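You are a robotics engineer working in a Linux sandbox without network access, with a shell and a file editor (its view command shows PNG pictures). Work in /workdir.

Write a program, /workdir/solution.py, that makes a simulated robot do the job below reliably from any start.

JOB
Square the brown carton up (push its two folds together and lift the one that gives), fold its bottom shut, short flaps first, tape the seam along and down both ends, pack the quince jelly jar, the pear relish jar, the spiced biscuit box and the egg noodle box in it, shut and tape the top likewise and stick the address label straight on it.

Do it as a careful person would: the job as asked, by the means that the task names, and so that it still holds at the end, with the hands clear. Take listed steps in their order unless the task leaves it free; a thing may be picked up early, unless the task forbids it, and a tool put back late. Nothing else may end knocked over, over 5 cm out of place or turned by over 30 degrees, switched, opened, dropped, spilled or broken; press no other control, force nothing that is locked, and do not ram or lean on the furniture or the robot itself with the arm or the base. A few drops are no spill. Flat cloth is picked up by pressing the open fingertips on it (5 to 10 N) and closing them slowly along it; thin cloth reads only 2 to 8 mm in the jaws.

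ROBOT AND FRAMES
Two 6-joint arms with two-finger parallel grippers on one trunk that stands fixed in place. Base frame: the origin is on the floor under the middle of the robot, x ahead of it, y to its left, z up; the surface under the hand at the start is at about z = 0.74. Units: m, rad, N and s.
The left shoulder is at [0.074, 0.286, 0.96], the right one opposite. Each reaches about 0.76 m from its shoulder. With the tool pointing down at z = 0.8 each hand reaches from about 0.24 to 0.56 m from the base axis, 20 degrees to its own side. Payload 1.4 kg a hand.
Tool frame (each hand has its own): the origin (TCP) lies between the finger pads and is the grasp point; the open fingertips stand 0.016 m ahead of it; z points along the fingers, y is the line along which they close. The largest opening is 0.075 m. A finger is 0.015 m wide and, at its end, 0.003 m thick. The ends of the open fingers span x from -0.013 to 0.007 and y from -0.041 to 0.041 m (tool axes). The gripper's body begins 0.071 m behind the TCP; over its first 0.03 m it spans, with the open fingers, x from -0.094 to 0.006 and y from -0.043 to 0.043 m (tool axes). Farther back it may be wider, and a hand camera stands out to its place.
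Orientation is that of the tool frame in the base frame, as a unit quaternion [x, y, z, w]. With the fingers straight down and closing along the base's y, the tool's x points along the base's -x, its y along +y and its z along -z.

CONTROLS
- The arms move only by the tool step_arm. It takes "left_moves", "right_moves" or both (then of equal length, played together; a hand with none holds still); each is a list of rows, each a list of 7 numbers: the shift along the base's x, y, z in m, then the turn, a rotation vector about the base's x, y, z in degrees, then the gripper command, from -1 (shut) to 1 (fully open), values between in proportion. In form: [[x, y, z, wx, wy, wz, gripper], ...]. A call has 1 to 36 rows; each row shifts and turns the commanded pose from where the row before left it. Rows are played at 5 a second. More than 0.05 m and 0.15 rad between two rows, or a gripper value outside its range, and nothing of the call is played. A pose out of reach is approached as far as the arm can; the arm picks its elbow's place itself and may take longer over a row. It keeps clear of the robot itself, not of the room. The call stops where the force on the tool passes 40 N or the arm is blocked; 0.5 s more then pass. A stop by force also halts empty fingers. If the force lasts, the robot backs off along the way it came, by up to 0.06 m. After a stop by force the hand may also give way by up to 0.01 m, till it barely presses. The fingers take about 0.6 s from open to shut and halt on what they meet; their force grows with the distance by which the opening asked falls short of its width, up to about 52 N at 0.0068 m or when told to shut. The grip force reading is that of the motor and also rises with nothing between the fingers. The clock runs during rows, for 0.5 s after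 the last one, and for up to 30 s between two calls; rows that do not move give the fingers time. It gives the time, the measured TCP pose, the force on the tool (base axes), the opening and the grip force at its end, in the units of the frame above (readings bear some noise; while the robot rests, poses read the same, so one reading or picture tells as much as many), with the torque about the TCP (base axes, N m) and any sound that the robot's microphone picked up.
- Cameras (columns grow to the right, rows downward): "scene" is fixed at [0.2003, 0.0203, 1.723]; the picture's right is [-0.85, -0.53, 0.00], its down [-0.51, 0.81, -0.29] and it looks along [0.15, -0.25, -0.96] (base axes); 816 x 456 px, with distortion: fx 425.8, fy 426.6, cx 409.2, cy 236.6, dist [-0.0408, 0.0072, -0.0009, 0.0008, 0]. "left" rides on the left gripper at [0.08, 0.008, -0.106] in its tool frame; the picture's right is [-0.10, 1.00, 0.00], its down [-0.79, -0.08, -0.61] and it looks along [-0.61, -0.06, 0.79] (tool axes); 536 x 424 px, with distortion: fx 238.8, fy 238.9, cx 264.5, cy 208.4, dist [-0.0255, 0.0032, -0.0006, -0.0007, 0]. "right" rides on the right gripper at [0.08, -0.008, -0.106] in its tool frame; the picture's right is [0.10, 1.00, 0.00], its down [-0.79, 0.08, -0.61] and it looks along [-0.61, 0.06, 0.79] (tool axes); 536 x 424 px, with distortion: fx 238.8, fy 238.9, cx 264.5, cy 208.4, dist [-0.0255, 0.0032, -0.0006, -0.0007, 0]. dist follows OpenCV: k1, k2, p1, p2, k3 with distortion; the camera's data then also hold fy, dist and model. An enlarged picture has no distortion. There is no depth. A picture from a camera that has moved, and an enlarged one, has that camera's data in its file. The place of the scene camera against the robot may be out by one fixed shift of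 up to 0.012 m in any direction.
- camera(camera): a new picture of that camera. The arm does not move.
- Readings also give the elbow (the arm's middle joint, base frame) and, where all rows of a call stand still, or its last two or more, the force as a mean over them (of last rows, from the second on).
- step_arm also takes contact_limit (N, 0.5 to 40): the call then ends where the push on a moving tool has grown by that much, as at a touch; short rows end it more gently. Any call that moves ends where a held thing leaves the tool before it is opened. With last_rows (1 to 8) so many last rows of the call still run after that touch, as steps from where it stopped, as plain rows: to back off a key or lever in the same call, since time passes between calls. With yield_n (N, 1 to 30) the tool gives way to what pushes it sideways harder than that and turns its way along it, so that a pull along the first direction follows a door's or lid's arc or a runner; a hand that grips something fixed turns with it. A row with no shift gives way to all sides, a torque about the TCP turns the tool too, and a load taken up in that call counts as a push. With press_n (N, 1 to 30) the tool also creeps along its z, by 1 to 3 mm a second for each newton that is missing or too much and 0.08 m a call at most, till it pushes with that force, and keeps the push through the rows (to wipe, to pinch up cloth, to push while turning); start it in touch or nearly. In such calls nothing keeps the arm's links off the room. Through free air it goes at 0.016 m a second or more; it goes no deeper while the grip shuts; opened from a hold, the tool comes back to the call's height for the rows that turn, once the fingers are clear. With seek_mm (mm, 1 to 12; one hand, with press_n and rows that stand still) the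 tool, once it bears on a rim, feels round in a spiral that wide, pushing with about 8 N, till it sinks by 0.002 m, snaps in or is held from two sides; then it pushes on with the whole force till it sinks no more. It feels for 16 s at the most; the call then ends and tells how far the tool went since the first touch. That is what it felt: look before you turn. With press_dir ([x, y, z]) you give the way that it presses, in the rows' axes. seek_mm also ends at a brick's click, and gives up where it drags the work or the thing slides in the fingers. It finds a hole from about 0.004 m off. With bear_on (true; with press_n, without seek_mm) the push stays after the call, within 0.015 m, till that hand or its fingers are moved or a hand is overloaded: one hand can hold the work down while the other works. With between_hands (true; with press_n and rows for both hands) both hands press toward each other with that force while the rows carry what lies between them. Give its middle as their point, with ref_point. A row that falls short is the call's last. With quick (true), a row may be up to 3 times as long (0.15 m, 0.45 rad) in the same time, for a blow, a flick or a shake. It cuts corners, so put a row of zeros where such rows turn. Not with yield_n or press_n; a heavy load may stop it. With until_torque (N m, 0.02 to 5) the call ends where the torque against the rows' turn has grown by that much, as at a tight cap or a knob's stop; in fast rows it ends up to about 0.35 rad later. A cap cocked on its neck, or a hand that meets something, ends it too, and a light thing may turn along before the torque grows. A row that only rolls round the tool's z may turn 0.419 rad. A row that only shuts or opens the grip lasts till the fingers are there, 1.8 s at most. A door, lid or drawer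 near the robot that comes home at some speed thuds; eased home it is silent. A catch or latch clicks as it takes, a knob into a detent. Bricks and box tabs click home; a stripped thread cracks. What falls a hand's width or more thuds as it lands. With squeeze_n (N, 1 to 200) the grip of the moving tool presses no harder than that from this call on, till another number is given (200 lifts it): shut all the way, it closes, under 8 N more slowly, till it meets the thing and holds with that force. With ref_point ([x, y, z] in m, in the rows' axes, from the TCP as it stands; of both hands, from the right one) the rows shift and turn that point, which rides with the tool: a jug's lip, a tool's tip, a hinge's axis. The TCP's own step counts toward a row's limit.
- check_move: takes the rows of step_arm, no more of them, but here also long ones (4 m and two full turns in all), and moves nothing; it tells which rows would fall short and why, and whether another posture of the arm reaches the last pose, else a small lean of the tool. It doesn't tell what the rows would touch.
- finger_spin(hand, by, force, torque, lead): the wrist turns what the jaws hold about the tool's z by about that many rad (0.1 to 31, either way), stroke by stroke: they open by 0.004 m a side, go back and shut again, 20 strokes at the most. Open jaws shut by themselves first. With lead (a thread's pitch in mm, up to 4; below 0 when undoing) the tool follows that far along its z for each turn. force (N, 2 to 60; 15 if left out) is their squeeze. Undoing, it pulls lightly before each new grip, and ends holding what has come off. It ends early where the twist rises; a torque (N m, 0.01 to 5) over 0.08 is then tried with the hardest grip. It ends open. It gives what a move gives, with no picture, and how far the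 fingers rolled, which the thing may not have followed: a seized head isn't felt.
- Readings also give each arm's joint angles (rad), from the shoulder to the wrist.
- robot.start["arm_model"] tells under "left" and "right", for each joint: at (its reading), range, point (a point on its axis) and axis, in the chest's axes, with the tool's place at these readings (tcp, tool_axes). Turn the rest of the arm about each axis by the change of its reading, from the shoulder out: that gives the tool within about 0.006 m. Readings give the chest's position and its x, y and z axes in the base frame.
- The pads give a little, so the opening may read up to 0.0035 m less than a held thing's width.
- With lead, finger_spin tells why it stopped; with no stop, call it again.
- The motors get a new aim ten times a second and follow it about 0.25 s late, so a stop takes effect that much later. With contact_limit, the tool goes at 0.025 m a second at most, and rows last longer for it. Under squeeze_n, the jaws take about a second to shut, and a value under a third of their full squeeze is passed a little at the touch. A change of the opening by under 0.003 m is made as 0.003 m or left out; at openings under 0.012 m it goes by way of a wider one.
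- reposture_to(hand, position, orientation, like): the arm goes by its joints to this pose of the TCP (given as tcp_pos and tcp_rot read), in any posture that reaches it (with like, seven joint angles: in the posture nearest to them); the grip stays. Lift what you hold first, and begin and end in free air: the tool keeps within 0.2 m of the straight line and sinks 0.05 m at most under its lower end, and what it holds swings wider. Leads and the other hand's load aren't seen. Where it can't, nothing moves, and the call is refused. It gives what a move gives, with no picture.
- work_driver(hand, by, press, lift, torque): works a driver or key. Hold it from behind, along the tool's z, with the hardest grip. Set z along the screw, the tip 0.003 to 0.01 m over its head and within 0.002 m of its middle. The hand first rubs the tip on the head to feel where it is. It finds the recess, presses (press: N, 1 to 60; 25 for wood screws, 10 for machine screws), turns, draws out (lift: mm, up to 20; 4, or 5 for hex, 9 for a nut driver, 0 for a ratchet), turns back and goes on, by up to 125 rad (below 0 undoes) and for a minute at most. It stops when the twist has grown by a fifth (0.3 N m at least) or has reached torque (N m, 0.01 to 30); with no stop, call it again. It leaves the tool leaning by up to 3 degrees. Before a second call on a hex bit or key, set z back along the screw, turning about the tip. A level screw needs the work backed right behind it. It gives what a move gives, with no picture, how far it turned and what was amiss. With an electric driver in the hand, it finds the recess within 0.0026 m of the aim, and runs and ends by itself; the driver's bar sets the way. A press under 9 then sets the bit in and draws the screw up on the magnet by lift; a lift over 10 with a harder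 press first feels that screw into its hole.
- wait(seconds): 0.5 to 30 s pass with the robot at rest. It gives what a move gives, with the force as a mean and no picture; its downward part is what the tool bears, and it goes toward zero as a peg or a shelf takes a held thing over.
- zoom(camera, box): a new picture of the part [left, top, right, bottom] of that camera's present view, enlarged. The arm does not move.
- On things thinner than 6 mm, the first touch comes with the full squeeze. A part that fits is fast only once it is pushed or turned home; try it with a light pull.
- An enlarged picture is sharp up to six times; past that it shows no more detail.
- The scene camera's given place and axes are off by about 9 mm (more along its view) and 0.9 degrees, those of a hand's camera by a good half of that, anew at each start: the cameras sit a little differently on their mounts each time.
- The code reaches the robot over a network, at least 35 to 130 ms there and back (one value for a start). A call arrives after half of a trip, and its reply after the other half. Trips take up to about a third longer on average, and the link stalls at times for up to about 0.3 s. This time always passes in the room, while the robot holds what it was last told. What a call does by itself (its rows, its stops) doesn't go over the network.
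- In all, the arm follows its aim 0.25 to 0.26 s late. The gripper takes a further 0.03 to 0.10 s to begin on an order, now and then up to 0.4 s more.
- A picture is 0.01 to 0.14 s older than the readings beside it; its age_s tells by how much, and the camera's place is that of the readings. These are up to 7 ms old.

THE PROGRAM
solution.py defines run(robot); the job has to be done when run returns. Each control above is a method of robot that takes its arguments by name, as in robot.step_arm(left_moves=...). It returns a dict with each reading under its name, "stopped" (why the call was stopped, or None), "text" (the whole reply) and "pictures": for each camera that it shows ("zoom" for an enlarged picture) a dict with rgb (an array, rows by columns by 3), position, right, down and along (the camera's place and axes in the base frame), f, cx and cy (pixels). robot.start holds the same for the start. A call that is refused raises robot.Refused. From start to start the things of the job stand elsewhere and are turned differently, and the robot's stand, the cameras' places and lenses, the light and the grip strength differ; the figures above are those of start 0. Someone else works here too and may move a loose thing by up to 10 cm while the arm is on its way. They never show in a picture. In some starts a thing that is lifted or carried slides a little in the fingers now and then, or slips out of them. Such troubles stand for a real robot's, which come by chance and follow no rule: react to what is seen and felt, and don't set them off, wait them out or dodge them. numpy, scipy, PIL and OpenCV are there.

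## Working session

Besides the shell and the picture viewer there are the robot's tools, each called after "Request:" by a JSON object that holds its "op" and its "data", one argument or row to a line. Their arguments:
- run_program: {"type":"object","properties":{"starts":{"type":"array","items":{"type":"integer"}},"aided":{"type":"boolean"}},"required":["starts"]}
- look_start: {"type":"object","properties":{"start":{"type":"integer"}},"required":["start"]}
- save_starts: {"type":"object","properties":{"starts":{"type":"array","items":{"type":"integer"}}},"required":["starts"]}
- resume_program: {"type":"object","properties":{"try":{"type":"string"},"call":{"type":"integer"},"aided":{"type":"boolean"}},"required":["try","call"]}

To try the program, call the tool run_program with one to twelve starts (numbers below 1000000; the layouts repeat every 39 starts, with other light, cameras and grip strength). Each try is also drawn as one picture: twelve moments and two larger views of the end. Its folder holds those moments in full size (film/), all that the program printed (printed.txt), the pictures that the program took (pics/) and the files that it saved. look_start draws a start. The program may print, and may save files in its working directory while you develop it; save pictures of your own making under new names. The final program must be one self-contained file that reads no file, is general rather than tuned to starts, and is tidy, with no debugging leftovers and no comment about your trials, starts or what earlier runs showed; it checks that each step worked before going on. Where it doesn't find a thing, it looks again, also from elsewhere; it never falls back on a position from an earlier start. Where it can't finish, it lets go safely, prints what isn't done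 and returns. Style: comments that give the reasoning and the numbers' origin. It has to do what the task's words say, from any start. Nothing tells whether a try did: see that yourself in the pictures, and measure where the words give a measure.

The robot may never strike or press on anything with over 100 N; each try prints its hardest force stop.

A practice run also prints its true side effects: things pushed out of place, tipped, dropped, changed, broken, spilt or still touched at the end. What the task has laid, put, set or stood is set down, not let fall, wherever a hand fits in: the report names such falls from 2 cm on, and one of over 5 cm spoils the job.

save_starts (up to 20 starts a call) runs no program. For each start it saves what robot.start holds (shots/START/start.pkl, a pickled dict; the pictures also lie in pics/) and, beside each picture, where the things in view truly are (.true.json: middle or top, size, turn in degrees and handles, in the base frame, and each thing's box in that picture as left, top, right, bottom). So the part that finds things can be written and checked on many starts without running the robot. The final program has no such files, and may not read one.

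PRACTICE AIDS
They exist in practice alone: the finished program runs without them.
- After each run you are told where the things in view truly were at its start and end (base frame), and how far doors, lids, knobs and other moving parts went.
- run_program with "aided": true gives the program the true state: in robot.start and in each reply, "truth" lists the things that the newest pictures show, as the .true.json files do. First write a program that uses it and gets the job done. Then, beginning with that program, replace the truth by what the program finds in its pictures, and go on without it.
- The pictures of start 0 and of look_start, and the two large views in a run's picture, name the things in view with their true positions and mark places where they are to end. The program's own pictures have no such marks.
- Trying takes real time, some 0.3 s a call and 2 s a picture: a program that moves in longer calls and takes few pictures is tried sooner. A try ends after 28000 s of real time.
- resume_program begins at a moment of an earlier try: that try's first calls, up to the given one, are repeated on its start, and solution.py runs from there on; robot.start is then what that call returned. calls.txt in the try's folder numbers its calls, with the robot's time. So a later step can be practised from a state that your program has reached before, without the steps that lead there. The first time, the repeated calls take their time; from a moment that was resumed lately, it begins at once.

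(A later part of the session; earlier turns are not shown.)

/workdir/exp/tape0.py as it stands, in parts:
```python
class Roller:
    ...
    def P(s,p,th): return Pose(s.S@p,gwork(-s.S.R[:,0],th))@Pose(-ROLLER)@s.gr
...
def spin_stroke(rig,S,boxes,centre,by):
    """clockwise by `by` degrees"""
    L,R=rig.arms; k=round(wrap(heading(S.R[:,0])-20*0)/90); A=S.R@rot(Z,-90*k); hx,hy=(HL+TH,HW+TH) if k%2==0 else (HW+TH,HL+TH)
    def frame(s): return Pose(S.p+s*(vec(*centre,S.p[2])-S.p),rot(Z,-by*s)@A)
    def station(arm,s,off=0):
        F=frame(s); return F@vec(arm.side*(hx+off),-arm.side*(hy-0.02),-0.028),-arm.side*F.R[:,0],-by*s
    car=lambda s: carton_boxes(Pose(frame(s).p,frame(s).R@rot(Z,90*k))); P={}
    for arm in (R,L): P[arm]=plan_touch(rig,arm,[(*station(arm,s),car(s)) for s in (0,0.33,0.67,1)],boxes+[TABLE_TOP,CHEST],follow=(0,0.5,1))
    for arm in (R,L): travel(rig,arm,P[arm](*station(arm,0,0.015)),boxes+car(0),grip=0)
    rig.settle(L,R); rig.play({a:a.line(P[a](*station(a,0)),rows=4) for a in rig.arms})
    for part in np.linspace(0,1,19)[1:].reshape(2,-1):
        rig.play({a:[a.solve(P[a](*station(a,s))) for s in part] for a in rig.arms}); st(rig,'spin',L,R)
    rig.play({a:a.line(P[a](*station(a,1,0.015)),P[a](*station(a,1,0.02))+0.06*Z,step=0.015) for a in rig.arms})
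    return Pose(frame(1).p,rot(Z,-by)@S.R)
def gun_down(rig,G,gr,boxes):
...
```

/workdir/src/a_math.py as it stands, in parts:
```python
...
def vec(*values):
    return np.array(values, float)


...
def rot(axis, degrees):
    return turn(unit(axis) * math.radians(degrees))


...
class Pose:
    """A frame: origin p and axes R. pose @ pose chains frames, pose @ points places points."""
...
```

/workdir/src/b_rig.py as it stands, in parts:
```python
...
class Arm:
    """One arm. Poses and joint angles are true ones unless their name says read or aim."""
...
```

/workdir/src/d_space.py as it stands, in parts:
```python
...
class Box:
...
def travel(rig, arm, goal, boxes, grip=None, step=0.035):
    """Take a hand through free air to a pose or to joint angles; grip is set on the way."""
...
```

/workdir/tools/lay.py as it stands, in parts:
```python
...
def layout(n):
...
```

```bash
cd /workdir; python3 - <<'E'
s=open('exp/tape0.py').read()
s=s.replace('''    """clockwise by `by` degrees"""\n''','''    sg=np.sign(by)\n''')
s=s.replace("rot(Z,-by*s)@A","rot(Z,by*s)@A").replace("return F@vec(arm.side*(hx+off),-arm.side*(hy-0.02),-0.028),-arm.side*F.R[:,0],-by*s","return F@vec(-sg*arm.side*(hx+off),-arm.side*(hy-0.02),-0.028),sg*arm.side*F.R[:,0],by*s").replace("rot(Z,-by)@S.R","rot(Z,by)@S.R")
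s=s.replace("for s in (0,0.33,0.67,1)],boxes","for s in (0,0.33,0.67,1)]+[(*station(arm,0,0.015),car(0))],boxes")
s=s.replace("    for arm in (R,L): travel(rig,arm,P[arm](*station","    if rig.robot is None: return\n    for arm in (R,L): travel(rig,arm,P[arm](*station")
open('exp/tape0.py','w').write(s)
E
cat > tools/t2.py <<'E'
import sys; sys.path.insert(0,'/workdir/tools')
from lib import *
for f in ('car0','flap1','gun0','tape0'): exec(open(f'/workdir/exp/{f}.py').read())
class Rg: robot=None; arms=(Arm('left'),Arm('right'))
import builtins
for rim in (0.91,0.848):
  for c in ((0.36,-0.27),(0.42,-0.27),(0.42,-0.19),(0.47,-0.12),(0.38,-0.1)):
    for yaw in (-90,0):
        out=[]; _p=builtins.print; builtins.print=lambda *a: out.append(a[1][0]+' '+a[2]+' %.0f %d %d %.1f'%a[3])
        try: spin_stroke(Rg,Pose((*c,rim),rot(Z,yaw)),[Box(Pose((0.45,c[1]+0.26,0.78)),(0.33,0.18,0.085))],c,90)
        except Trouble: out.append('none')
        builtins.print=_p; print(rim,c,yaw,out)
E
time python3 tools/t2.py
```

```text
0.91 (0.36, -0.27) -90 ['r 2.00 -12 30 -90 1.0', 'l 0.72 -113 60 -45 0.0']
0.91 (0.36, -0.27) 0 ['r 1.66 -6 30 -45 1.0', 'l 0.69 -82 60 90 0.0']
0.91 (0.42, -0.27) -90 ['r 2.00 -40 45 -45 1.0', 'l 0.59 -79 60 45 0.0']
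0.91 (0.42, -0.27) 0 ['r 1.92 -5 30 -90 0.5', 'none']
0.91 (0.42, -0.19) -90 ['r 2.00 -24 45 -45 1.0', 'l 0.56 -104 60 -45 0.0']
0.91 (0.42, -0.19) 0 ['r 1.91 -17 30 -45 1.0', 'l 0.52 -74 60 45 0.0']
0.91 (0.47, -0.12) -90 ['r 2.00 -43 60 0 1.0', 'l 0.51 -95 60 -45 0.0']
0.91 (0.47, -0.12) 0 ['r 2.00 -38 60 0 1.0', 'l 0.35 -66 60 45 0.0']
0.91 (0.38, -0.1) -90 ['r 1.76 -4 30 -45 1.0', 'l 1.20 -99 60 90 0.0']
0.91 (0.38, -0.1) 0 ['r 1.65 4 30 -45 1.0', 'l 1.41 -100 60 90 0.0']
0.848 (0.36, -0.27) -90 ['r 1.56 48 45 0 0.0', 'l 0.41 -83 45 90 0.0']
0.848 (0.36, -0.27) 0 ['r 1.46 -6 15 -90 0.5', 'l 0.23 -82 60 90 0.5']
0.848 (0.42, -0.27) -90 ['r 2.00 20 45 -90 0.5', 'l 0.23 -79 60 90 0.0']
0.848 (0.42, -0.27) 0 ['r 1.77 -5 30 -45 1.0', 'none']
0.848 (0.42, -0.19) -90 ['r 1.93 -24 30 -45 1.0', 'l 0.41 -44 30 0 0.0']
0.848 (0.42, -0.19) 0 ['r 1.91 -17 30 -45 1.0', 'l 0.35 -74 45 90 0.0']
0.848 (0.47, -0.12) -90 ['r 2.00 -43 60 0 1.0', 'l 0.78 -35 30 0 0.5']
0.848 (0.47, -0.12) 0 ['r 2.00 -8 45 -45 1.0', 'l 0.26 -66 45 90 0.0']
0.848 (0.38, -0.1) -90 ['r 1.37 -4 15 -45 1.0', 'l 1.18 -69 15 0 1.0']
0.848 (0.38, -0.1) 0 ['r 1.19 4 5 -45 1.0', 'l 0.97 -100 15 -45 0.0']
real	0m4.024s
user	0m4.164s
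sys	0m0.044s
```

```bash
cd /workdir; cat tools/lay.py; cat > tools/t3.py <<'E'
import sys; sys.path.insert(0,'/workdir/tools')
from lay import *
E
python3 - <<'E'
import sys; sys.path.insert(0,'/workdir/tools')
from lay import *
print(layout(28))
E
```

```text
exec(open('/workdir/tools/lib.py').read())
def things(n):
    T={}
    for f in glob.glob(f'/workdir/shots/{n}/pics/*.true.json'):
        for x in json.load(open(f))['things']:
            nm=x['name'].replace('brown carton ','')
            if nm=='parts board' and x['centre'][1]<-0.28: nm='gun board'
            T[nm]=x
    return T
def layout(n):
    T=things(n); o={}
    for nm,sg,d in (('front bottom flap',-1,(0,-0.0505)),('back bottom flap',1,(0.135,-0.0505)),('front top flap',1,(0,0.0505)),('back top flap',-1,(0.135,0.0505))):
        if nm in T:
            e=sg*unit(T[nm]['axis'])*1.0; e[2]=0; e=unit(e)
            if nm in('back bottom flap',): e=unit(T[nm]['axis'])
            if nm=='front top flap': e=unit(T[nm]['axis'])
            if nm=='back top flap': e=-unit(T[nm]['axis'])
            a=cross(Z,e); p=np.array(T[nm]['pivot'])-d[0]*e-d[1]*a; p[2]=0.742; o['K']=Pose(p,np.column_stack([e,a,Z])); break
    for k,nm in (('B','parts board'),('G','blue tape gun'),('GB','gun board'),('card','leaflet'),('lab','address label'),('feed','label feeder')):
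        if nm in T: o[k]=Pose(T[nm]['centre'],rot(Z,T[nm]['yaw']))
    o['T']=T
    return o
if __name__=='__main__':
  for n in range(39):
    o=layout(n); f=lambda k: '%5.2f %5.2f %4.0f'%(*o[k].p[:2],heading(o[k].R[:,0])) if k in o else ' '*16
    s=o['K']@vec(0,-0.119,0); A=o['K']@vec(-0.097,0,0)
    print('%2d K %s | B %s | G %s | card %s | strip %.2f gapA %.3f'%(n,f('K'),f('B'),f('G'),f('card'),norm(s[:2]-(0.06,0.3)),abs((o['B'].inv()@A)[0])-0.105 if 'B' in o else 9))
{'K': <lay.Pose object at 0x7f2895bf60d0>, 'B': <lay.Pose object at 0x7f28956f4640>, 'G': <lay.Pose object at 0x7f28956f4510>, 'lab': <lay.Pose object at 0x7f2895bc56d0>, 'T': {'quince jelly jar': {'name': 'quince jelly jar', 'centre': [0.365, 0.137, 0.782], 'size': [0.051, 0.051, 0.068], 'yaw': -95.0, 'tilt': 0, 'foot_top_z': [0.748, 0.816], 'box': [15, 174, 83, 228]}, 'inside': {'name': 'brown carton inside', 'top': [0.434, -0.153, 0.811], 'size': [0.178, 0.123], 'yaw': -115.0}, 'pear relish jar': {'name': 'pear relish jar', 'centre': [0.358, 0.042, 0.782], 'size': [0.051, 0.051, 0.068], 'yaw': -95.0, 'tilt': 0, 'foot_top_z': [0.748, 0.816], 'box': [-18, 177, 23, 230]}, 'spiced biscuit box': {'name': 'spiced biscuit box', 'centre': [0.45, 0.135, 0.776], 'size': [0.075, 0.048, 0.056], 'yaw': -95.0, 'tilt': 0, 'foot_top_z': [0.748, 0.804], 'box': [44, 217, 118, 261]}, 'egg noodle box': {'name': 'egg noodle box', 'centre': [0.442, 0.025, 0.781], 'size': [0.06, 0.044, 0.066], 'yaw': -95.0, 'tilt': 0, 'foot_top_z': [0.748, 0.814], 'box': [-18, 221, 51, 268]}, 'address label': {'name': 'address label', 'centre': [0.566, 0.073, 0.823], 'size': [0.076, 0.114, 0.0], 'yaw': -95.0, 'tilt': 0, 'foot_top_z': [0.822, 0.824], 'box': [35, 284, 95, 321]}, 'back bottom flap': {'name': 'brown carton back bottom flap',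 'centre': [0.342, -0.259, 0.75], 'handles': [[0.305, -0.276, 0.75]], 'moves': 'turns', 'axis': [-0.42, -0.91, 0.0], 'pivot': [0.373, -0.273, 0.75], 'now': 0.0, 'shut_open': [90.0, 0.0]}, 'back wall': {'name': 'brown carton back wall', 'centre': [0.419, -0.294, 0.75], 'moves': 'turns', 'axis': [-0.91, 0.42, 0.0], 'pivot': [0.379, -0.381, 0.748], 'now': 178.0, 'shut_open': [90.0, 0.0]}, 'front bottom flap': {'name': 'brown carton front bottom flap', 'centre': [0.398, -0.136, 0.742], 'handles': [[0.387, -0.097, 0.742]], 'moves': 'turns', 'axis': [0.42, 0.91, 0.0], 'pivot': [0.429, -0.15, 0.742], 'now': 0.0, 'shut_open': [90.0, 0.0]}, 'left bottom flap': {'name': 'brown carton left bottom flap', 'centre': [0.413, -0.113, 0.748], 'handles': [[0.38, -0.121, 0.749]], 'moves': 'turns', 'axis': [-0.42, -0.91, 0.03], 'pivot': [0.444, -0.127, 0.748], 'now': 0.0, 'shut_open': [90.0, 0.0], 'box': [-18, 225, -6, 243]}, 'left wall': {'name': 'brown carton left wall', 'centre': [0.486, -0.146, 0.748], 'moves': 'turns', 'axis': [-0.91, 0.42, 0.0], 'pivot': [0.458, -0.208, 0.749], 'now': 2.0, 'shut_open': [90.0, 0.0], 'box': [-18, 257, 15, 275]}, 'back top flap': {'name': 'brown carton back top flap', 'centre': [0.496, -0.33, 0.75], 'handles': [[0.52, -0.34, 0.75]], 'moves': 'turns', 'axis': [0.42, 0.91, 0.0], 'pivot': [0.465, -0.315, 0.75], 'now': 0.0, 'shut_open': [90.0, 0.0]}, 'front top flap': {'name': 'brown carton front top flap', 'centre': [0.552, -0.207, 0.742], 'handles': [[0.576, -0.218, 0.742]], 'moves': 'turns', 'axis': [-0.42, -0.91, 0.0], 'pivot': [0.521, -0.193, 0.742], 'now': 0.0, 'shut_open': [90.0, 0.0], 'box': [14, 275, 23, 292]}, 'left top flap': {'name': 'brown carton left top flap', 'centre': [0.56, -0.18, 0.748], 'handles': [[0.584, -0.191, 0.748]], 'moves': 'turns',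 'axis': [0.42, 0.91, -0.03], 'pivot': [0.529, -0.166, 0.748], 'now': 0.0, 'shut_open': [90.0, 0.0], 'box': [-17, 271, 22, 293]}, 'blue tape gun': {'name': 'blue tape gun', 'centre': [0.475, -0.551, 0.777], 'size': [0.307, 0.125, 0.058], 'yaw': -11.0, 'tilt': 0, 'foot_top_z': [0.748, 0.806], 'handles': [[0.38, -0.551, 0.777]]}, 'parts board': {'name': 'parts board', 'centre': [0.491, 0.079, 0.744], 'size': [0.21, 0.33, 0.008], 'yaw': -95.0, 'tilt': 0, 'foot_top_z': [0.74, 0.748], 'box': [-18, 165, 132, 278]}}}
```

```bash
cd /workdir; python3 tools/lay.py
```

```text
 0 K  0.40 -0.23  -84 | B  0.43  0.03  -88 | G                  | card                  | strip 0.59 gapA 0.056
 1 K  0.46 -0.08  -85 | B  0.48  0.19  -95 | G                  | card                  | strip 0.48 gapA 0.067
 2 K  0.50 -0.27  -90 | B  0.53  0.00 -100 | G                  | card                  | strip 0.65 gapA 0.068
 3 K  0.42 -0.21  -83 | B  0.44  0.05  -90 | G                  | card                  | strip 0.58 gapA 0.064
 4 K  0.44 -0.07 -109 | B  0.43  0.19  -91 | G                  | card                  | strip 0.43 gapA 0.070
 5 K  0.48 -0.12  -84 | B                  | G                  | card                  | strip 0.53 gapA 9.000
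 6 K  0.50 -0.15  -93 | B  0.53  0.10   99 | G                  | card                  | strip 0.54 gapA 0.039
 7 K  0.42 -0.12  -84 | B  0.44  0.14  -88 | G                  | card                  | strip 0.50 gapA 0.059
 8 K  0.52 -0.21  -67 | B  0.50  0.04  -89 | G                  | card                  | strip 0.66 gapA 0.060
 9 K  0.48 -0.17 -112 | B  0.49  0.09  -86 | G                  | card                  | strip 0.52 gapA 0.060
10 K  0.47 -0.05  -87 | B  0.50  0.17  -89 | G                  | card                  | strip 0.46 gapA 0.020
11 K  0.35 -0.29  -67 | B                  | G                  | card                  | strip 0.67 gapA 9.000
12 K  0.48 -0.07 -101 | B  0.44  0.17  -93 | G                  | card                  | strip 0.46 gapA 0.031
13 K  0.51 -0.11 -105 | B  0.48  0.13  -86 | G                  | card                  | strip 0.51 gapA 0.047
14 K  0.51 -0.12  -90 | B  0.54  0.12  -94 | G                  | card                  | strip 0.53 gapA 0.039
15 K  0.44 -0.27  -87 | B  0.50 -0.03  -92 | G  0.47 -0.59   11 | card                  | strip 0.63 gapA 0.040
16 K  0.53 -0.26  -81 | B  0.53 -0.03  -90 | G                  | card                  | strip 0.67 gapA 0.024
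17 K  0.52 -0.12 -103 | B  0.53  0.12  -93 | G                  | card                  | strip 0.52 gapA 0.038
18 K  0.37 -0.12  -95 | B  0.38  0.12  -92 | G                  | card                  | strip 0.45 gapA 0.034
19 K  0.45 -0.13  -84 | B  0.50  0.13  -90 | G                  | card                  | strip 0.52 gapA 0.056
20 K  0.46 -0.12  -88 | B  0.44  0.14  -83 | G                  | card                  | strip 0.50 gapA 0.051
21 K  0.40 -0.10  -85 | B  0.43  0.14  -86 | G                  | card                  | strip 0.46 gapA 0.032
22 K  0.47 -0.23 -109 | B  0.48  0.03  -91 | G                  | card                  | strip 0.57 gapA 0.054
23 K  0.35 -0.28  -76 | B  0.39 -0.02  -89 | G                  | card                  | strip 0.63 gapA 0.055
24 K  0.46 -0.26  -85 | B  0.49 -0.03  -93 | G                  | card                  | strip 0.64 gapA 0.030
25 K  0.44 -0.10  -92 | B                  | G                  | card                  | strip 0.48 gapA 9.000
26 K  0.44 -0.21 -101 | B  0.44  0.03  -91 | G                  | card                  | strip 0.55 gapA 0.036
27 K  0.49 -0.21 -110 | B  0.49  0.04  -86 | G  0.48 -0.58   14 | card                  | strip 0.57 gapA 0.064
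28 K  0.47 -0.17 -115 | B  0.49  0.08  -95 | G  0.47 -0.55  -11 | card                  | strip 0.52 gapA 0.054
29 K  0.49 -0.18  -95 | B  0.48  0.08  -90 | G                  | card                  | strip 0.56 gapA 0.056
30 K  0.46 -0.20 -115 | B  0.50  0.04  -91 | G                  | card                  | strip 0.54 gapA 0.044
31 K  0.46 -0.05 -122 | B  0.48  0.20  -96 | G                  | card                  | strip 0.41 gapA 0.062
32 K  0.41 -0.12  -83 | B  0.43  0.13  -93 | G                  | card                  | strip 0.49 gapA 0.049
33 K  0.40 -0.21 -103 | B  0.45  0.04  -87 | G                  | card                  | strip 0.53 gapA 0.044
34 K  0.46 -0.09  -97 | B  0.49  0.20  -88 | G                  | card                  | strip 0.47 gapA 0.081
35 K  0.44 -0.06  -77 | B  0.43  0.18  -89 | G                  | card                  | strip 0.47 gapA 0.034
36 K  0.41 -0.17  -89 | B                  | G                  | card                  | strip 0.52 gapA 9.000
37 K  0.40 -0.08  -98 | B  0.44  0.20  -91 | G                  | card                  | strip 0.43 gapA 0.079
38 K  0.38 -0.24  -63 | B  0.44  0.02  -98 | G                  | card                  | strip 0.63 gapA 0.077
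```

```bash
cd /workdir; ls; wc -l src/*.py exp/*.py tools/*.py
```

```text
__pycache__
exp
mk.sh
pics
runs
shots
solution.py
src
start0
tools
view
   169 src/a_math.py
   241 src/b_rig.py
   190 src/c_calib.py
   117 src/d_space.py
   164 src/dev0.py
    58 src/dev1.py
   132 src/z_dev.py
    39 exp/car0.py
    37 exp/e1.py
    21 exp/e10.py
    34 exp/e11.py
    34 exp/e12.py
    26 exp/e13.py
    30 exp/e14.py
    21 exp/e15.py
    24 exp/e16.py
    10 exp/e17.py
    30 exp/e18.py
    40 exp/e19.py
    35 exp/e2.py
    23 exp/e20.py
    14 exp/e21.py
    13 exp/e22.py
    16 exp/e23.py
    14 exp/e24.py
    30 exp/e25.py
    23 exp/e26.py
    21 exp/e3.py
    29 exp/e4.py
    24 exp/e5.py
    29 exp/e6.py
    26 exp/e7.py
    31 exp/e8.py
     8 exp/e9.py
    69 exp/flap0.py
   127 exp/flap1.py
    26 exp/gun0.py
    56 exp/tape0.py
    37 exp/turn0.py
    41 tools/ba.py
    74 tools/ba2.py
    40 tools/ba3.py
    48 tools/dry.py
    31 tools/fitbody.py
    17 tools/fitk.py
    15 tools/fk.py
    23 tools/geo_tape.py
    32 tools/gunsearch.py
    27 tools/lay.py
    19 tools/lib.py
    15 tools/mont.py
     9 tools/t1.py
    12 tools/t2.py
     2 tools/t3.py
    27 tools/t_cal.py
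  2500 total
```

```bash
cd /workdir; cat src/a_math.py src/b_rig.py
```

```text
import math

import cv2
import numpy as np
from scipy.optimize import least_squares
from scipy.spatial.transform import Rotation

X, Y, Z = np.eye(3)
TABLE = 0.74
BOARD = TABLE + 0.008  # top of the two wooden boards


class Trouble(Exception):
    """A step cannot be done; the text says which."""


# ---------------------------------------------------------------- geometry

def vec(*values):
    return np.array(values, float)


def norm(v):
    return float(np.linalg.norm(v))


def unit(v):
    return np.asarray(v, float) / np.linalg.norm(v)


def cross(a, b):
    return np.array([a[1] * b[2] - a[2] * b[1], a[2] * b[0] - a[0] * b[2], a[0] * b[1] - a[1] * b[0]])


def turn(rotvec):
    return cv2.Rodrigues(np.asarray(rotvec, float))[0]


def rot(axis, degrees):
    return turn(unit(axis) * math.radians(degrees))


def rotvec(R):
    return Rotation.from_matrix(R).as_rotvec()


def cos(degrees):
    return math.cos(math.radians(degrees))


def sin(degrees):
    return math.sin(math.radians(degrees))


def heading(v):
    return math.degrees(math.atan2(v[1], v[0]))


def wrap(degrees, period=360):
    return (degrees + period / 2) % period - period / 2


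def axes(z, x=None, y=None):
    """Right-handed axes with this z, and x or y as near as can be to the given one."""
    z = unit(z)
    if x is None:
        x = cross(y, z)
    x = unit(x - z * np.dot(x, z))
    return np.column_stack([x, cross(z, x), z])


class Pose:
    """A frame: origin p and axes R. pose @ pose chains frames, pose @ points places points."""

    def __init__(self, p=(0, 0, 0), R=np.eye(3)):
        self.p, self.R = np.array(p, float), np.array(R, float)

    def __matmul__(self, other):
        if isinstance(other, Pose):
            return Pose(self.p + self.R @ other.p, self.R @ other.R)
        return self.p + np.asarray(other, float) @ self.R.T

    def __add__(self, shift):
        return Pose(self.p + shift, self.R)

    def __sub__(self, shift):
        return Pose(self.p - shift, self.R)

    def inv(self):
        return Pose(-self.p @ self.R, self.R.T)

    def toward(self, other, share):
        return Pose(self.p + share * (other.p - self.p), turn(share * rotvec(other.R @ self.R.T)) @ self.R)

    def turned(self, R, about):
        return Pose(about + R @ (self.p - about), R @ self.R)


# ---------------------------------------------------------------- arm model
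# Lengths and joint ranges are those of robot.start["arm_model"], whose third joint is fixed
# and left out here. side is +1 for the right arm and -1 for the left, its mirror image.

RANGE = np.array([[-2.583, 3.019], [-1.536, 2.059], [0.035, 3.054],
                  [-1.536, 1.536], [0.035, 3.107], [-2.059, 2.059]])
UPPER_ARM, FOREARM, WRIST = vec(0, 0, 0.264), vec(-0.06, 0, 0.245), vec(0, 0, 0.074)
HAND = vec(0.044, 0, 0.1664)  # from the fifth joint to the TCP, tool axes
TIP = vec(-0.003, 0, 0.016)  # middle of the fingers' ends, tool axes


def chain(side, q):
    """A point on each joint's axis, the axes, and the tool's pose."""
    R = turn(side * q[0] * Z)
    at = vec(0.06, -0.3 * side, 0.96)
    points, spins = [at], [side * Z]
    at = at + 0.02 * R[:, 0]
    for angle, link in zip(q[1:4], (UPPER_ARM, FOREARM, WRIST)):
        points.append(at)
        spins.append(R[:, 1])
        R = R @ turn(angle * Y)
        at = at + R @ link
    spins.append(side * R[:, 0])
    R = R @ turn(side * (q[4] - math.pi / 2) * X)
    spins.append(side * R[:, 2])
    R = R @ turn(side * q[5] * Z)
    return np.array(points + [at, at]), np.array(spins), Pose(at + R @ HAND, R)


def forward(side, q):
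    return chain(side, q)[2]


def inverse(side, pose):
    """The joint angles of a tool pose (elbow up), or None beyond the arm's length."""
    w = pose.p - pose.R @ HAND - vec(0.06, -0.3 * side, 0.96)
    azimuth = math.atan2(w[1], w[0])
    R = turn(-azimuth * Z) @ pose.R
    pitch = math.atan2(R[0, 2], R[2, 2])
    out = math.hypot(w[0], w[1]) - 0.02 - WRIST[2] * math.sin(pitch)
    up = w[2] - WRIST[2] * math.cos(pitch)
    a, b = UPPER_ARM[2], math.hypot(FOREARM[0], FOREARM[2])
    bend = (out * out + up * up - a * a - b * b) / (2 * a * b)
    if abs(bend) > 1:
        return None
    bend = math.acos(bend)
    q2 = math.atan2(out, up) - math.atan2(b * math.sin(bend), a + b * math.cos(bend))
    q3 = bend + math.atan2(-FOREARM[0], FOREARM[2])
    level = vec(math.cos(pitch), 0, -math.sin(pitch))
    return vec(side * azimuth, q2, q3, wrap(pitch - q2 - q3, 2 * math.pi),
               math.acos(min(1, max(-1, side * R[1, 2]))),
               side * math.atan2(cross(level, R[:, 0]) @ R[:, 2], level @ R[:, 0]))


def joint_torques(side, q, loads):
    """Torques at the joints of forces given as (point in tool axes, force in base axes)."""
    points, spins, tool = chain(side, q)
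    torques = np.zeros(6)
    for at, force in loads:
        torques += (spins * np.cross(tool @ at - points, force)).sum(1)
    return torques


def own_weight(side, q):
    """Torques of the arm's weight, from rough link masses (kg) at the links' middles."""
    points, spins, tool = chain(side, q)
    middles = [*(points[1:4] + points[2:5]) / 2, points[4], tool @ vec(-0.035, 0, -0.09)]
    torques = np.zeros(6)
    for last, (mass, at) in enumerate(zip((1.4, 1.0, 0.46, 0.35, 0.65), middles), 2):
        torques[:last] += (spins * np.cross(at - points, -9.81 * mass * Z)).sum(1)[:last]
    return torques


# ---------------------------------------------------------------- driving the arms
# Each joint is a spring between its aim and its reading, with dry friction. These figures
# follow from how far the readings trail the aims under known loads. Leading the aim by
# torque / stiffness makes a hand rest where it is wanted and push with a chosen force.

STIFFNESS = vec(80, 80, 80, 10, 10, 10)  # N m / rad
FRICTION = vec(0.35, 0.75, 0.55, 0.06, 0.065, 0.047)  # N m
FLEX = np.radians([0.05, 0.05, 0.08, 0.45, 0.45, 0.45])  # rad / N m, beyond what the motors read
PLAY = math.radians(0.26)  # slack of the first joint; weight takes up that of the others
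WIDEST = 0.075


class Arm:
    """One arm. Poses and joint angles are true ones unless their name says read or aim."""

    def __init__(self, name):
        self.name, self.side = name, 1 if name == "right" else -1
        self.offset = np.zeros(6)  # true minus read joint angles, found by calibrate()
        self.mount = None  # the hand camera in tool axes
        self.carried = []  # weight of what is held, as loads for joint_torques
        self.held = np.zeros((0, 4))  # its shape, as balls in tool axes
        self.lead, self.trim, self.slack = np.zeros(6), np.zeros(6), 0.0
        self.aim = self.goal = self.grip = None

    def take_reading(self, reply):
        self.read = np.delete(np.array(reply[self.name + "_joint angles"], float), 2)
        self.read_pose = Pose(reply[self.name + "_tcp_pos"],
                              Rotation.from_quat(reply[self.name + "_tcp_rot"]).as_matrix())
        self.width = reply[self.name + "_gripper_width"]

    def sag(self, q):
        weight = own_weight(self.side, q) + joint_torques(self.side, q, self.carried)
        return FLEX * weight + vec(self.slack, 0, 0, 0, 0, 0)

    @property
    def q(self):
        return self.read + self.offset + self.sag(self.read) - FLEX * self.strain()

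    @property
    def pose(self):
        return forward(self.side, self.q)

    @property
    def tip(self):
        return self.pose @ TIP

    @property
    def target(self):
        return forward(self.side, self.goal)

    def forget_aim(self):
        """After a stop the robot aims at where it stands."""
        self.aim = self.read_pose
        self.lead, self.trim, self.push = np.zeros(6), np.zeros(6), np.zeros(6)
        self.goal, self.force = self.q, None

    def room(self, q):
        """How far (rad) the nearest joint is from its end."""
        if q is None:
            return -9.0
        return min((q - self.offset - RANGE[:, 0]).min(), (RANGE[:, 1] - q + self.offset).min())

    def solve(self, pose):
        q = inverse(self.side, pose)
        if self.room(q) < -0.03:
            raise Trouble(f"the {self.name} hand cannot reach {np.round(pose.p, 2)}")
        return q

    def line(self, *poses, step=0.025, rows=1):
        """Joint angles, one set a row, along straight lines through the poses."""
        path, start = [], self.target
        for end in poses:
            count = math.ceil(max(rows, norm(end.p - start.p) / step, norm(rotvec(end.R @ start.R.T)) / (4 * step)))
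            path += [self.solve(start.toward(end, k / count)) for k in range(1, count + 1)]
            start = end
        return path

    def aim_for(self, q, push):
        """The aim that brings the joints to q while they exert the torques push."""
        moved = q - self.goal
        self.lead = np.clip(self.lead + 8 * moved, -FRICTION / STIFFNESS, FRICTION / STIFFNESS)
        self.slack = float(np.clip(self.slack - moved[0], -PLAY, PLAY))
        self.trim *= np.exp(-np.abs(moved) / 0.15)  # what held in one posture fades in the next
        self.goal, self.push = q, push
        torques = push - joint_torques(self.side, q, self.carried)
        aim = q - self.offset - self.sag(q) + torques / STIFFNESS + FLEX * push + self.lead + self.trim
        aim = np.clip(aim, RANGE[:, 0] + 0.004, RANGE[:, 1] - 0.004)
        aim[2] = max(aim[2], 0.27)  # short of the stretched elbow, where two postures meet
        return forward(self.side, aim)

    def correct(self):
        """A joint that fell short gets more of a lead; one that overshot is led back."""
        error = self.goal - self.q
        error[np.abs(error) < 0.0006] = 0
        self.trim = np.clip(self.trim + error * (error * self.lead > 0), -0.04, 0.04)
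        self.lead = np.where(error == 0, self.lead, np.sign(error) * FRICTION / STIFFNESS)

    def strain(self):
        """Torques that the joints exert on what the hand touches, from how far they trail."""
        aimed = inverse(self.side, self.aim)
        trail = np.zeros(6) if aimed is None else aimed - self.read - self.lead - self.trim
        return trail * STIFFNESS + joint_torques(self.side, self.read, self.carried)

    def felt(self, at=TIP):
        """The force that the hand exerts at a point given in tool axes."""
        points, spins, tool = chain(self.side, self.q)
        levers = np.cross(spins, tool @ at - points)
        return np.linalg.lstsq(levers / FRICTION[:, None], self.strain() / FRICTION, rcond=None)[0]


class Rig:
    """The robot: plays paths of true joint angles and takes pictures with true camera poses."""

    def __init__(self, robot):
        self.robot = robot
        self.left, self.right = self.arms = Arm("left"), Arm("right")
        for arm in self.arms:
            arm.take_reading(robot.start)
            arm.forget_aim()
            arm.grip = WIDEST
            arm.mount = arm.read_pose.inv() @ View(robot.start["pictures"][arm.name]).pose
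        self.scene = View(robot.start["pictures"]["scene"]).pose
        self.scene_error = Pose()

    def play(self, paths, forces=None, grips=None, **options):
        """Play {arm: path} together; False if the robot stopped on the way.

        forces maps an arm to the (point in tool axes, force) that it exerts at the path's end,
        or to a list of these, one a row. grips maps an arm to its opening (m) at the end."""
        count = max(map(len, paths.values()))
        tracks = {}
        for arm, path in paths.items():
            force, push0, grip0 = (forces or {}).get(arm), arm.push, arm.grip
            arm.grip = (grips or {}).get(arm, grip0)
            tracks[arm] = [(arm.aim, grip0)]
            for k in range(count):
                q, share = path[min(k, len(path) - 1)], (k + 1) / count
                if isinstance(force, list):
                    push = joint_torques(arm.side, q, [force[min(k, len(force) - 1)]])
                else:
                    push = (1 - share) * push0 + share * joint_torques(arm.side, q, [force] if force else [])
                tracks[arm].append((arm.aim_for(q, push), grip0 + share * (arm.grip - grip0)))
            arm.aim, arm.force = tracks[arm][-1][0], force[-1] if isinstance(force, list) else force
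        rows = {arm: [] for arm in paths}
        for k in range(count):
            steps = {arm: (t[k + 1][0].p - t[k][0].p, rotvec(t[k + 1][0].R @ t[k][0].R.T))
                     for arm, t in tracks.items()}
            # A row may be 0.05 m and 0.15 rad long at the most.
            parts = max(1 + int(max(norm(shift) / 0.048, norm(spin) / 0.145)) for shift, spin in steps.values())
            for arm, (shift, spin) in steps.items():
                grip = min(1.0, max(-1.0, 2 * tracks[arm][k + 1][1] / WIDEST - 1))
                rows[arm] += [[*(shift / parts).tolist(), *np.degrees(spin / parts).tolist(), float(grip)]] * parts
        for first in range(0, len(next(iter(rows.values()))), 36):
            moves = {arm.name + "_moves": r[first:first + 36] for arm, r in rows.items()}
            reply = self.reply = self.robot.step_arm(**moves, **options)
            for arm in self.arms:
                arm.take_reading(reply)
            if reply["stopped"] or "out of reach" in reply["text"]:
                for arm in self.arms if reply["stopped"] else paths:
                    arm.forget_aim()
                return False
        return True

    def move(self, arm, *poses, force=None, grip=None, step=0.025, rows=1, **options):
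        """Straight lines of one hand; force is exerted at the fingertips."""
        return self.play({arm: arm.line(*poses, step=step, rows=rows)},
                         None if force is None else {arm: (TIP, force)},
                         None if grip is None else {arm: grip}, **options)

    def settle(self, *arms, within=0.0012):
        """Work off what friction or a springy load has left between the goal and the hand."""
        for _ in range(3):
            off = [arm for arm in arms if norm(arm.pose.p - arm.target.p) > within]
            if not off:
                return
            for arm in off:
                arm.correct()
            self.play({arm: [arm.goal] * 2 for arm in off}, {arm: arm.force for arm in off})

    def look(self, arm=None, box=None):
        """A picture by a hand's camera or, with no arm, the scene's; enlarged if box is given."""
        name = arm.name if arm else "scene"
        if box is None:
            reply = self.robot.camera(camera=name)
        else:
            reply, name = self.robot.zoom(camera=name, box=[int(round(b)) for b in box]), "zoom"
        view = View(reply["pictures"][name], arm)
        if arm:
            view.pose = arm.pose @ arm.mount
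        else:
            view.pose = self.scene_error @ view.pose
        return view


def joint_line(side, start, end, step=0.035):
    """Joint angles, one set a row, on the straight way in joint space; eased at both ends."""
    probes = [forward(side, start + (end - start) * k / 8) for k in range(9)]
    length = sum(max(norm(a.p - b.p), norm(rotvec(a.R @ b.R.T)) / 3.6) for a, b in zip(probes, probes[1:]))
    count = math.ceil(length / step) + 2
    speeds = np.minimum(1, np.minimum(np.arange(count) + 1, count - np.arange(count)) / 2.5)
    return [start + (end - start) * share for share in np.cumsum(speeds) / speeds.sum()]


# ---------------------------------------------------------------- pictures

class View:
    """A picture with its camera's pose (x right, y down, z along) and lens."""

    def __init__(self, picture, arm=None):
        self.rgb, self.arm = np.ascontiguousarray(picture["rgb"]), arm
        U, _, W = np.linalg.svd(np.column_stack([picture["right"], picture["down"], picture["along"]]))
        self.pose = Pose(picture["position"], U @ W)
        self.f = picture["f"]
        self.K = np.array([[self.f, 0, picture["cx"]], [0, picture.get("fy", self.f), picture["cy"]], [0, 0, 1]])
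        self.dist = np.array(picture.get("dist", np.zeros(5)), float)
        self.size = self.rgb.shape[1::-1]
        if arm:
            self.q, self.width = arm.q - arm.offset, arm.width

    def project(self, points):
        """Pixels of base-frame points; far outside the picture for points that it cannot show."""
        c = (np.asarray(points, float) - self.pose.p) @ self.pose.R
        x, y = c[..., 0] / np.maximum(c[..., 2], 1e-3), c[..., 1] / np.maximum(c[..., 2], 1e-3)
        k1, k2, p1, p2, k3 = self.dist
        r2 = np.minimum(x * x + y * y, 3.0)  # the lens model holds within the field of view only
        radial = 1 + r2 * (k1 + r2 * (k2 + r2 * k3))
        xc, yc = np.clip(x, -2, 2), np.clip(y, -2, 2)
        u = x * radial + 2 * p1 * xc * yc + p2 * (r2 + 2 * xc * xc)
        v = y * radial + 2 * p2 * xc * yc + p1 * (r2 + 2 * yc * yc)
        return np.stack([self.K[0, 0] * u + self.K[0, 2], self.K[1, 1] * v + self.K[1, 2]], -1)

    def sight(self, pixels):
        """Lines of sight through pixels in the camera's axes, with z = 1."""
        flat = cv2.undistortPoints(np.asarray(pixels, float).reshape(-1, 1, 2), self.K, self.dist).reshape(-1, 2)
        return np.column_stack([flat, np.ones(len(flat))])

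    def on_level(self, pixels, z):
        rays = self.sight(pixels) @ self.pose.R.T
        return self.pose.p + rays * ((z - self.pose.p[2]) / rays[:, 2])[:, None]
```

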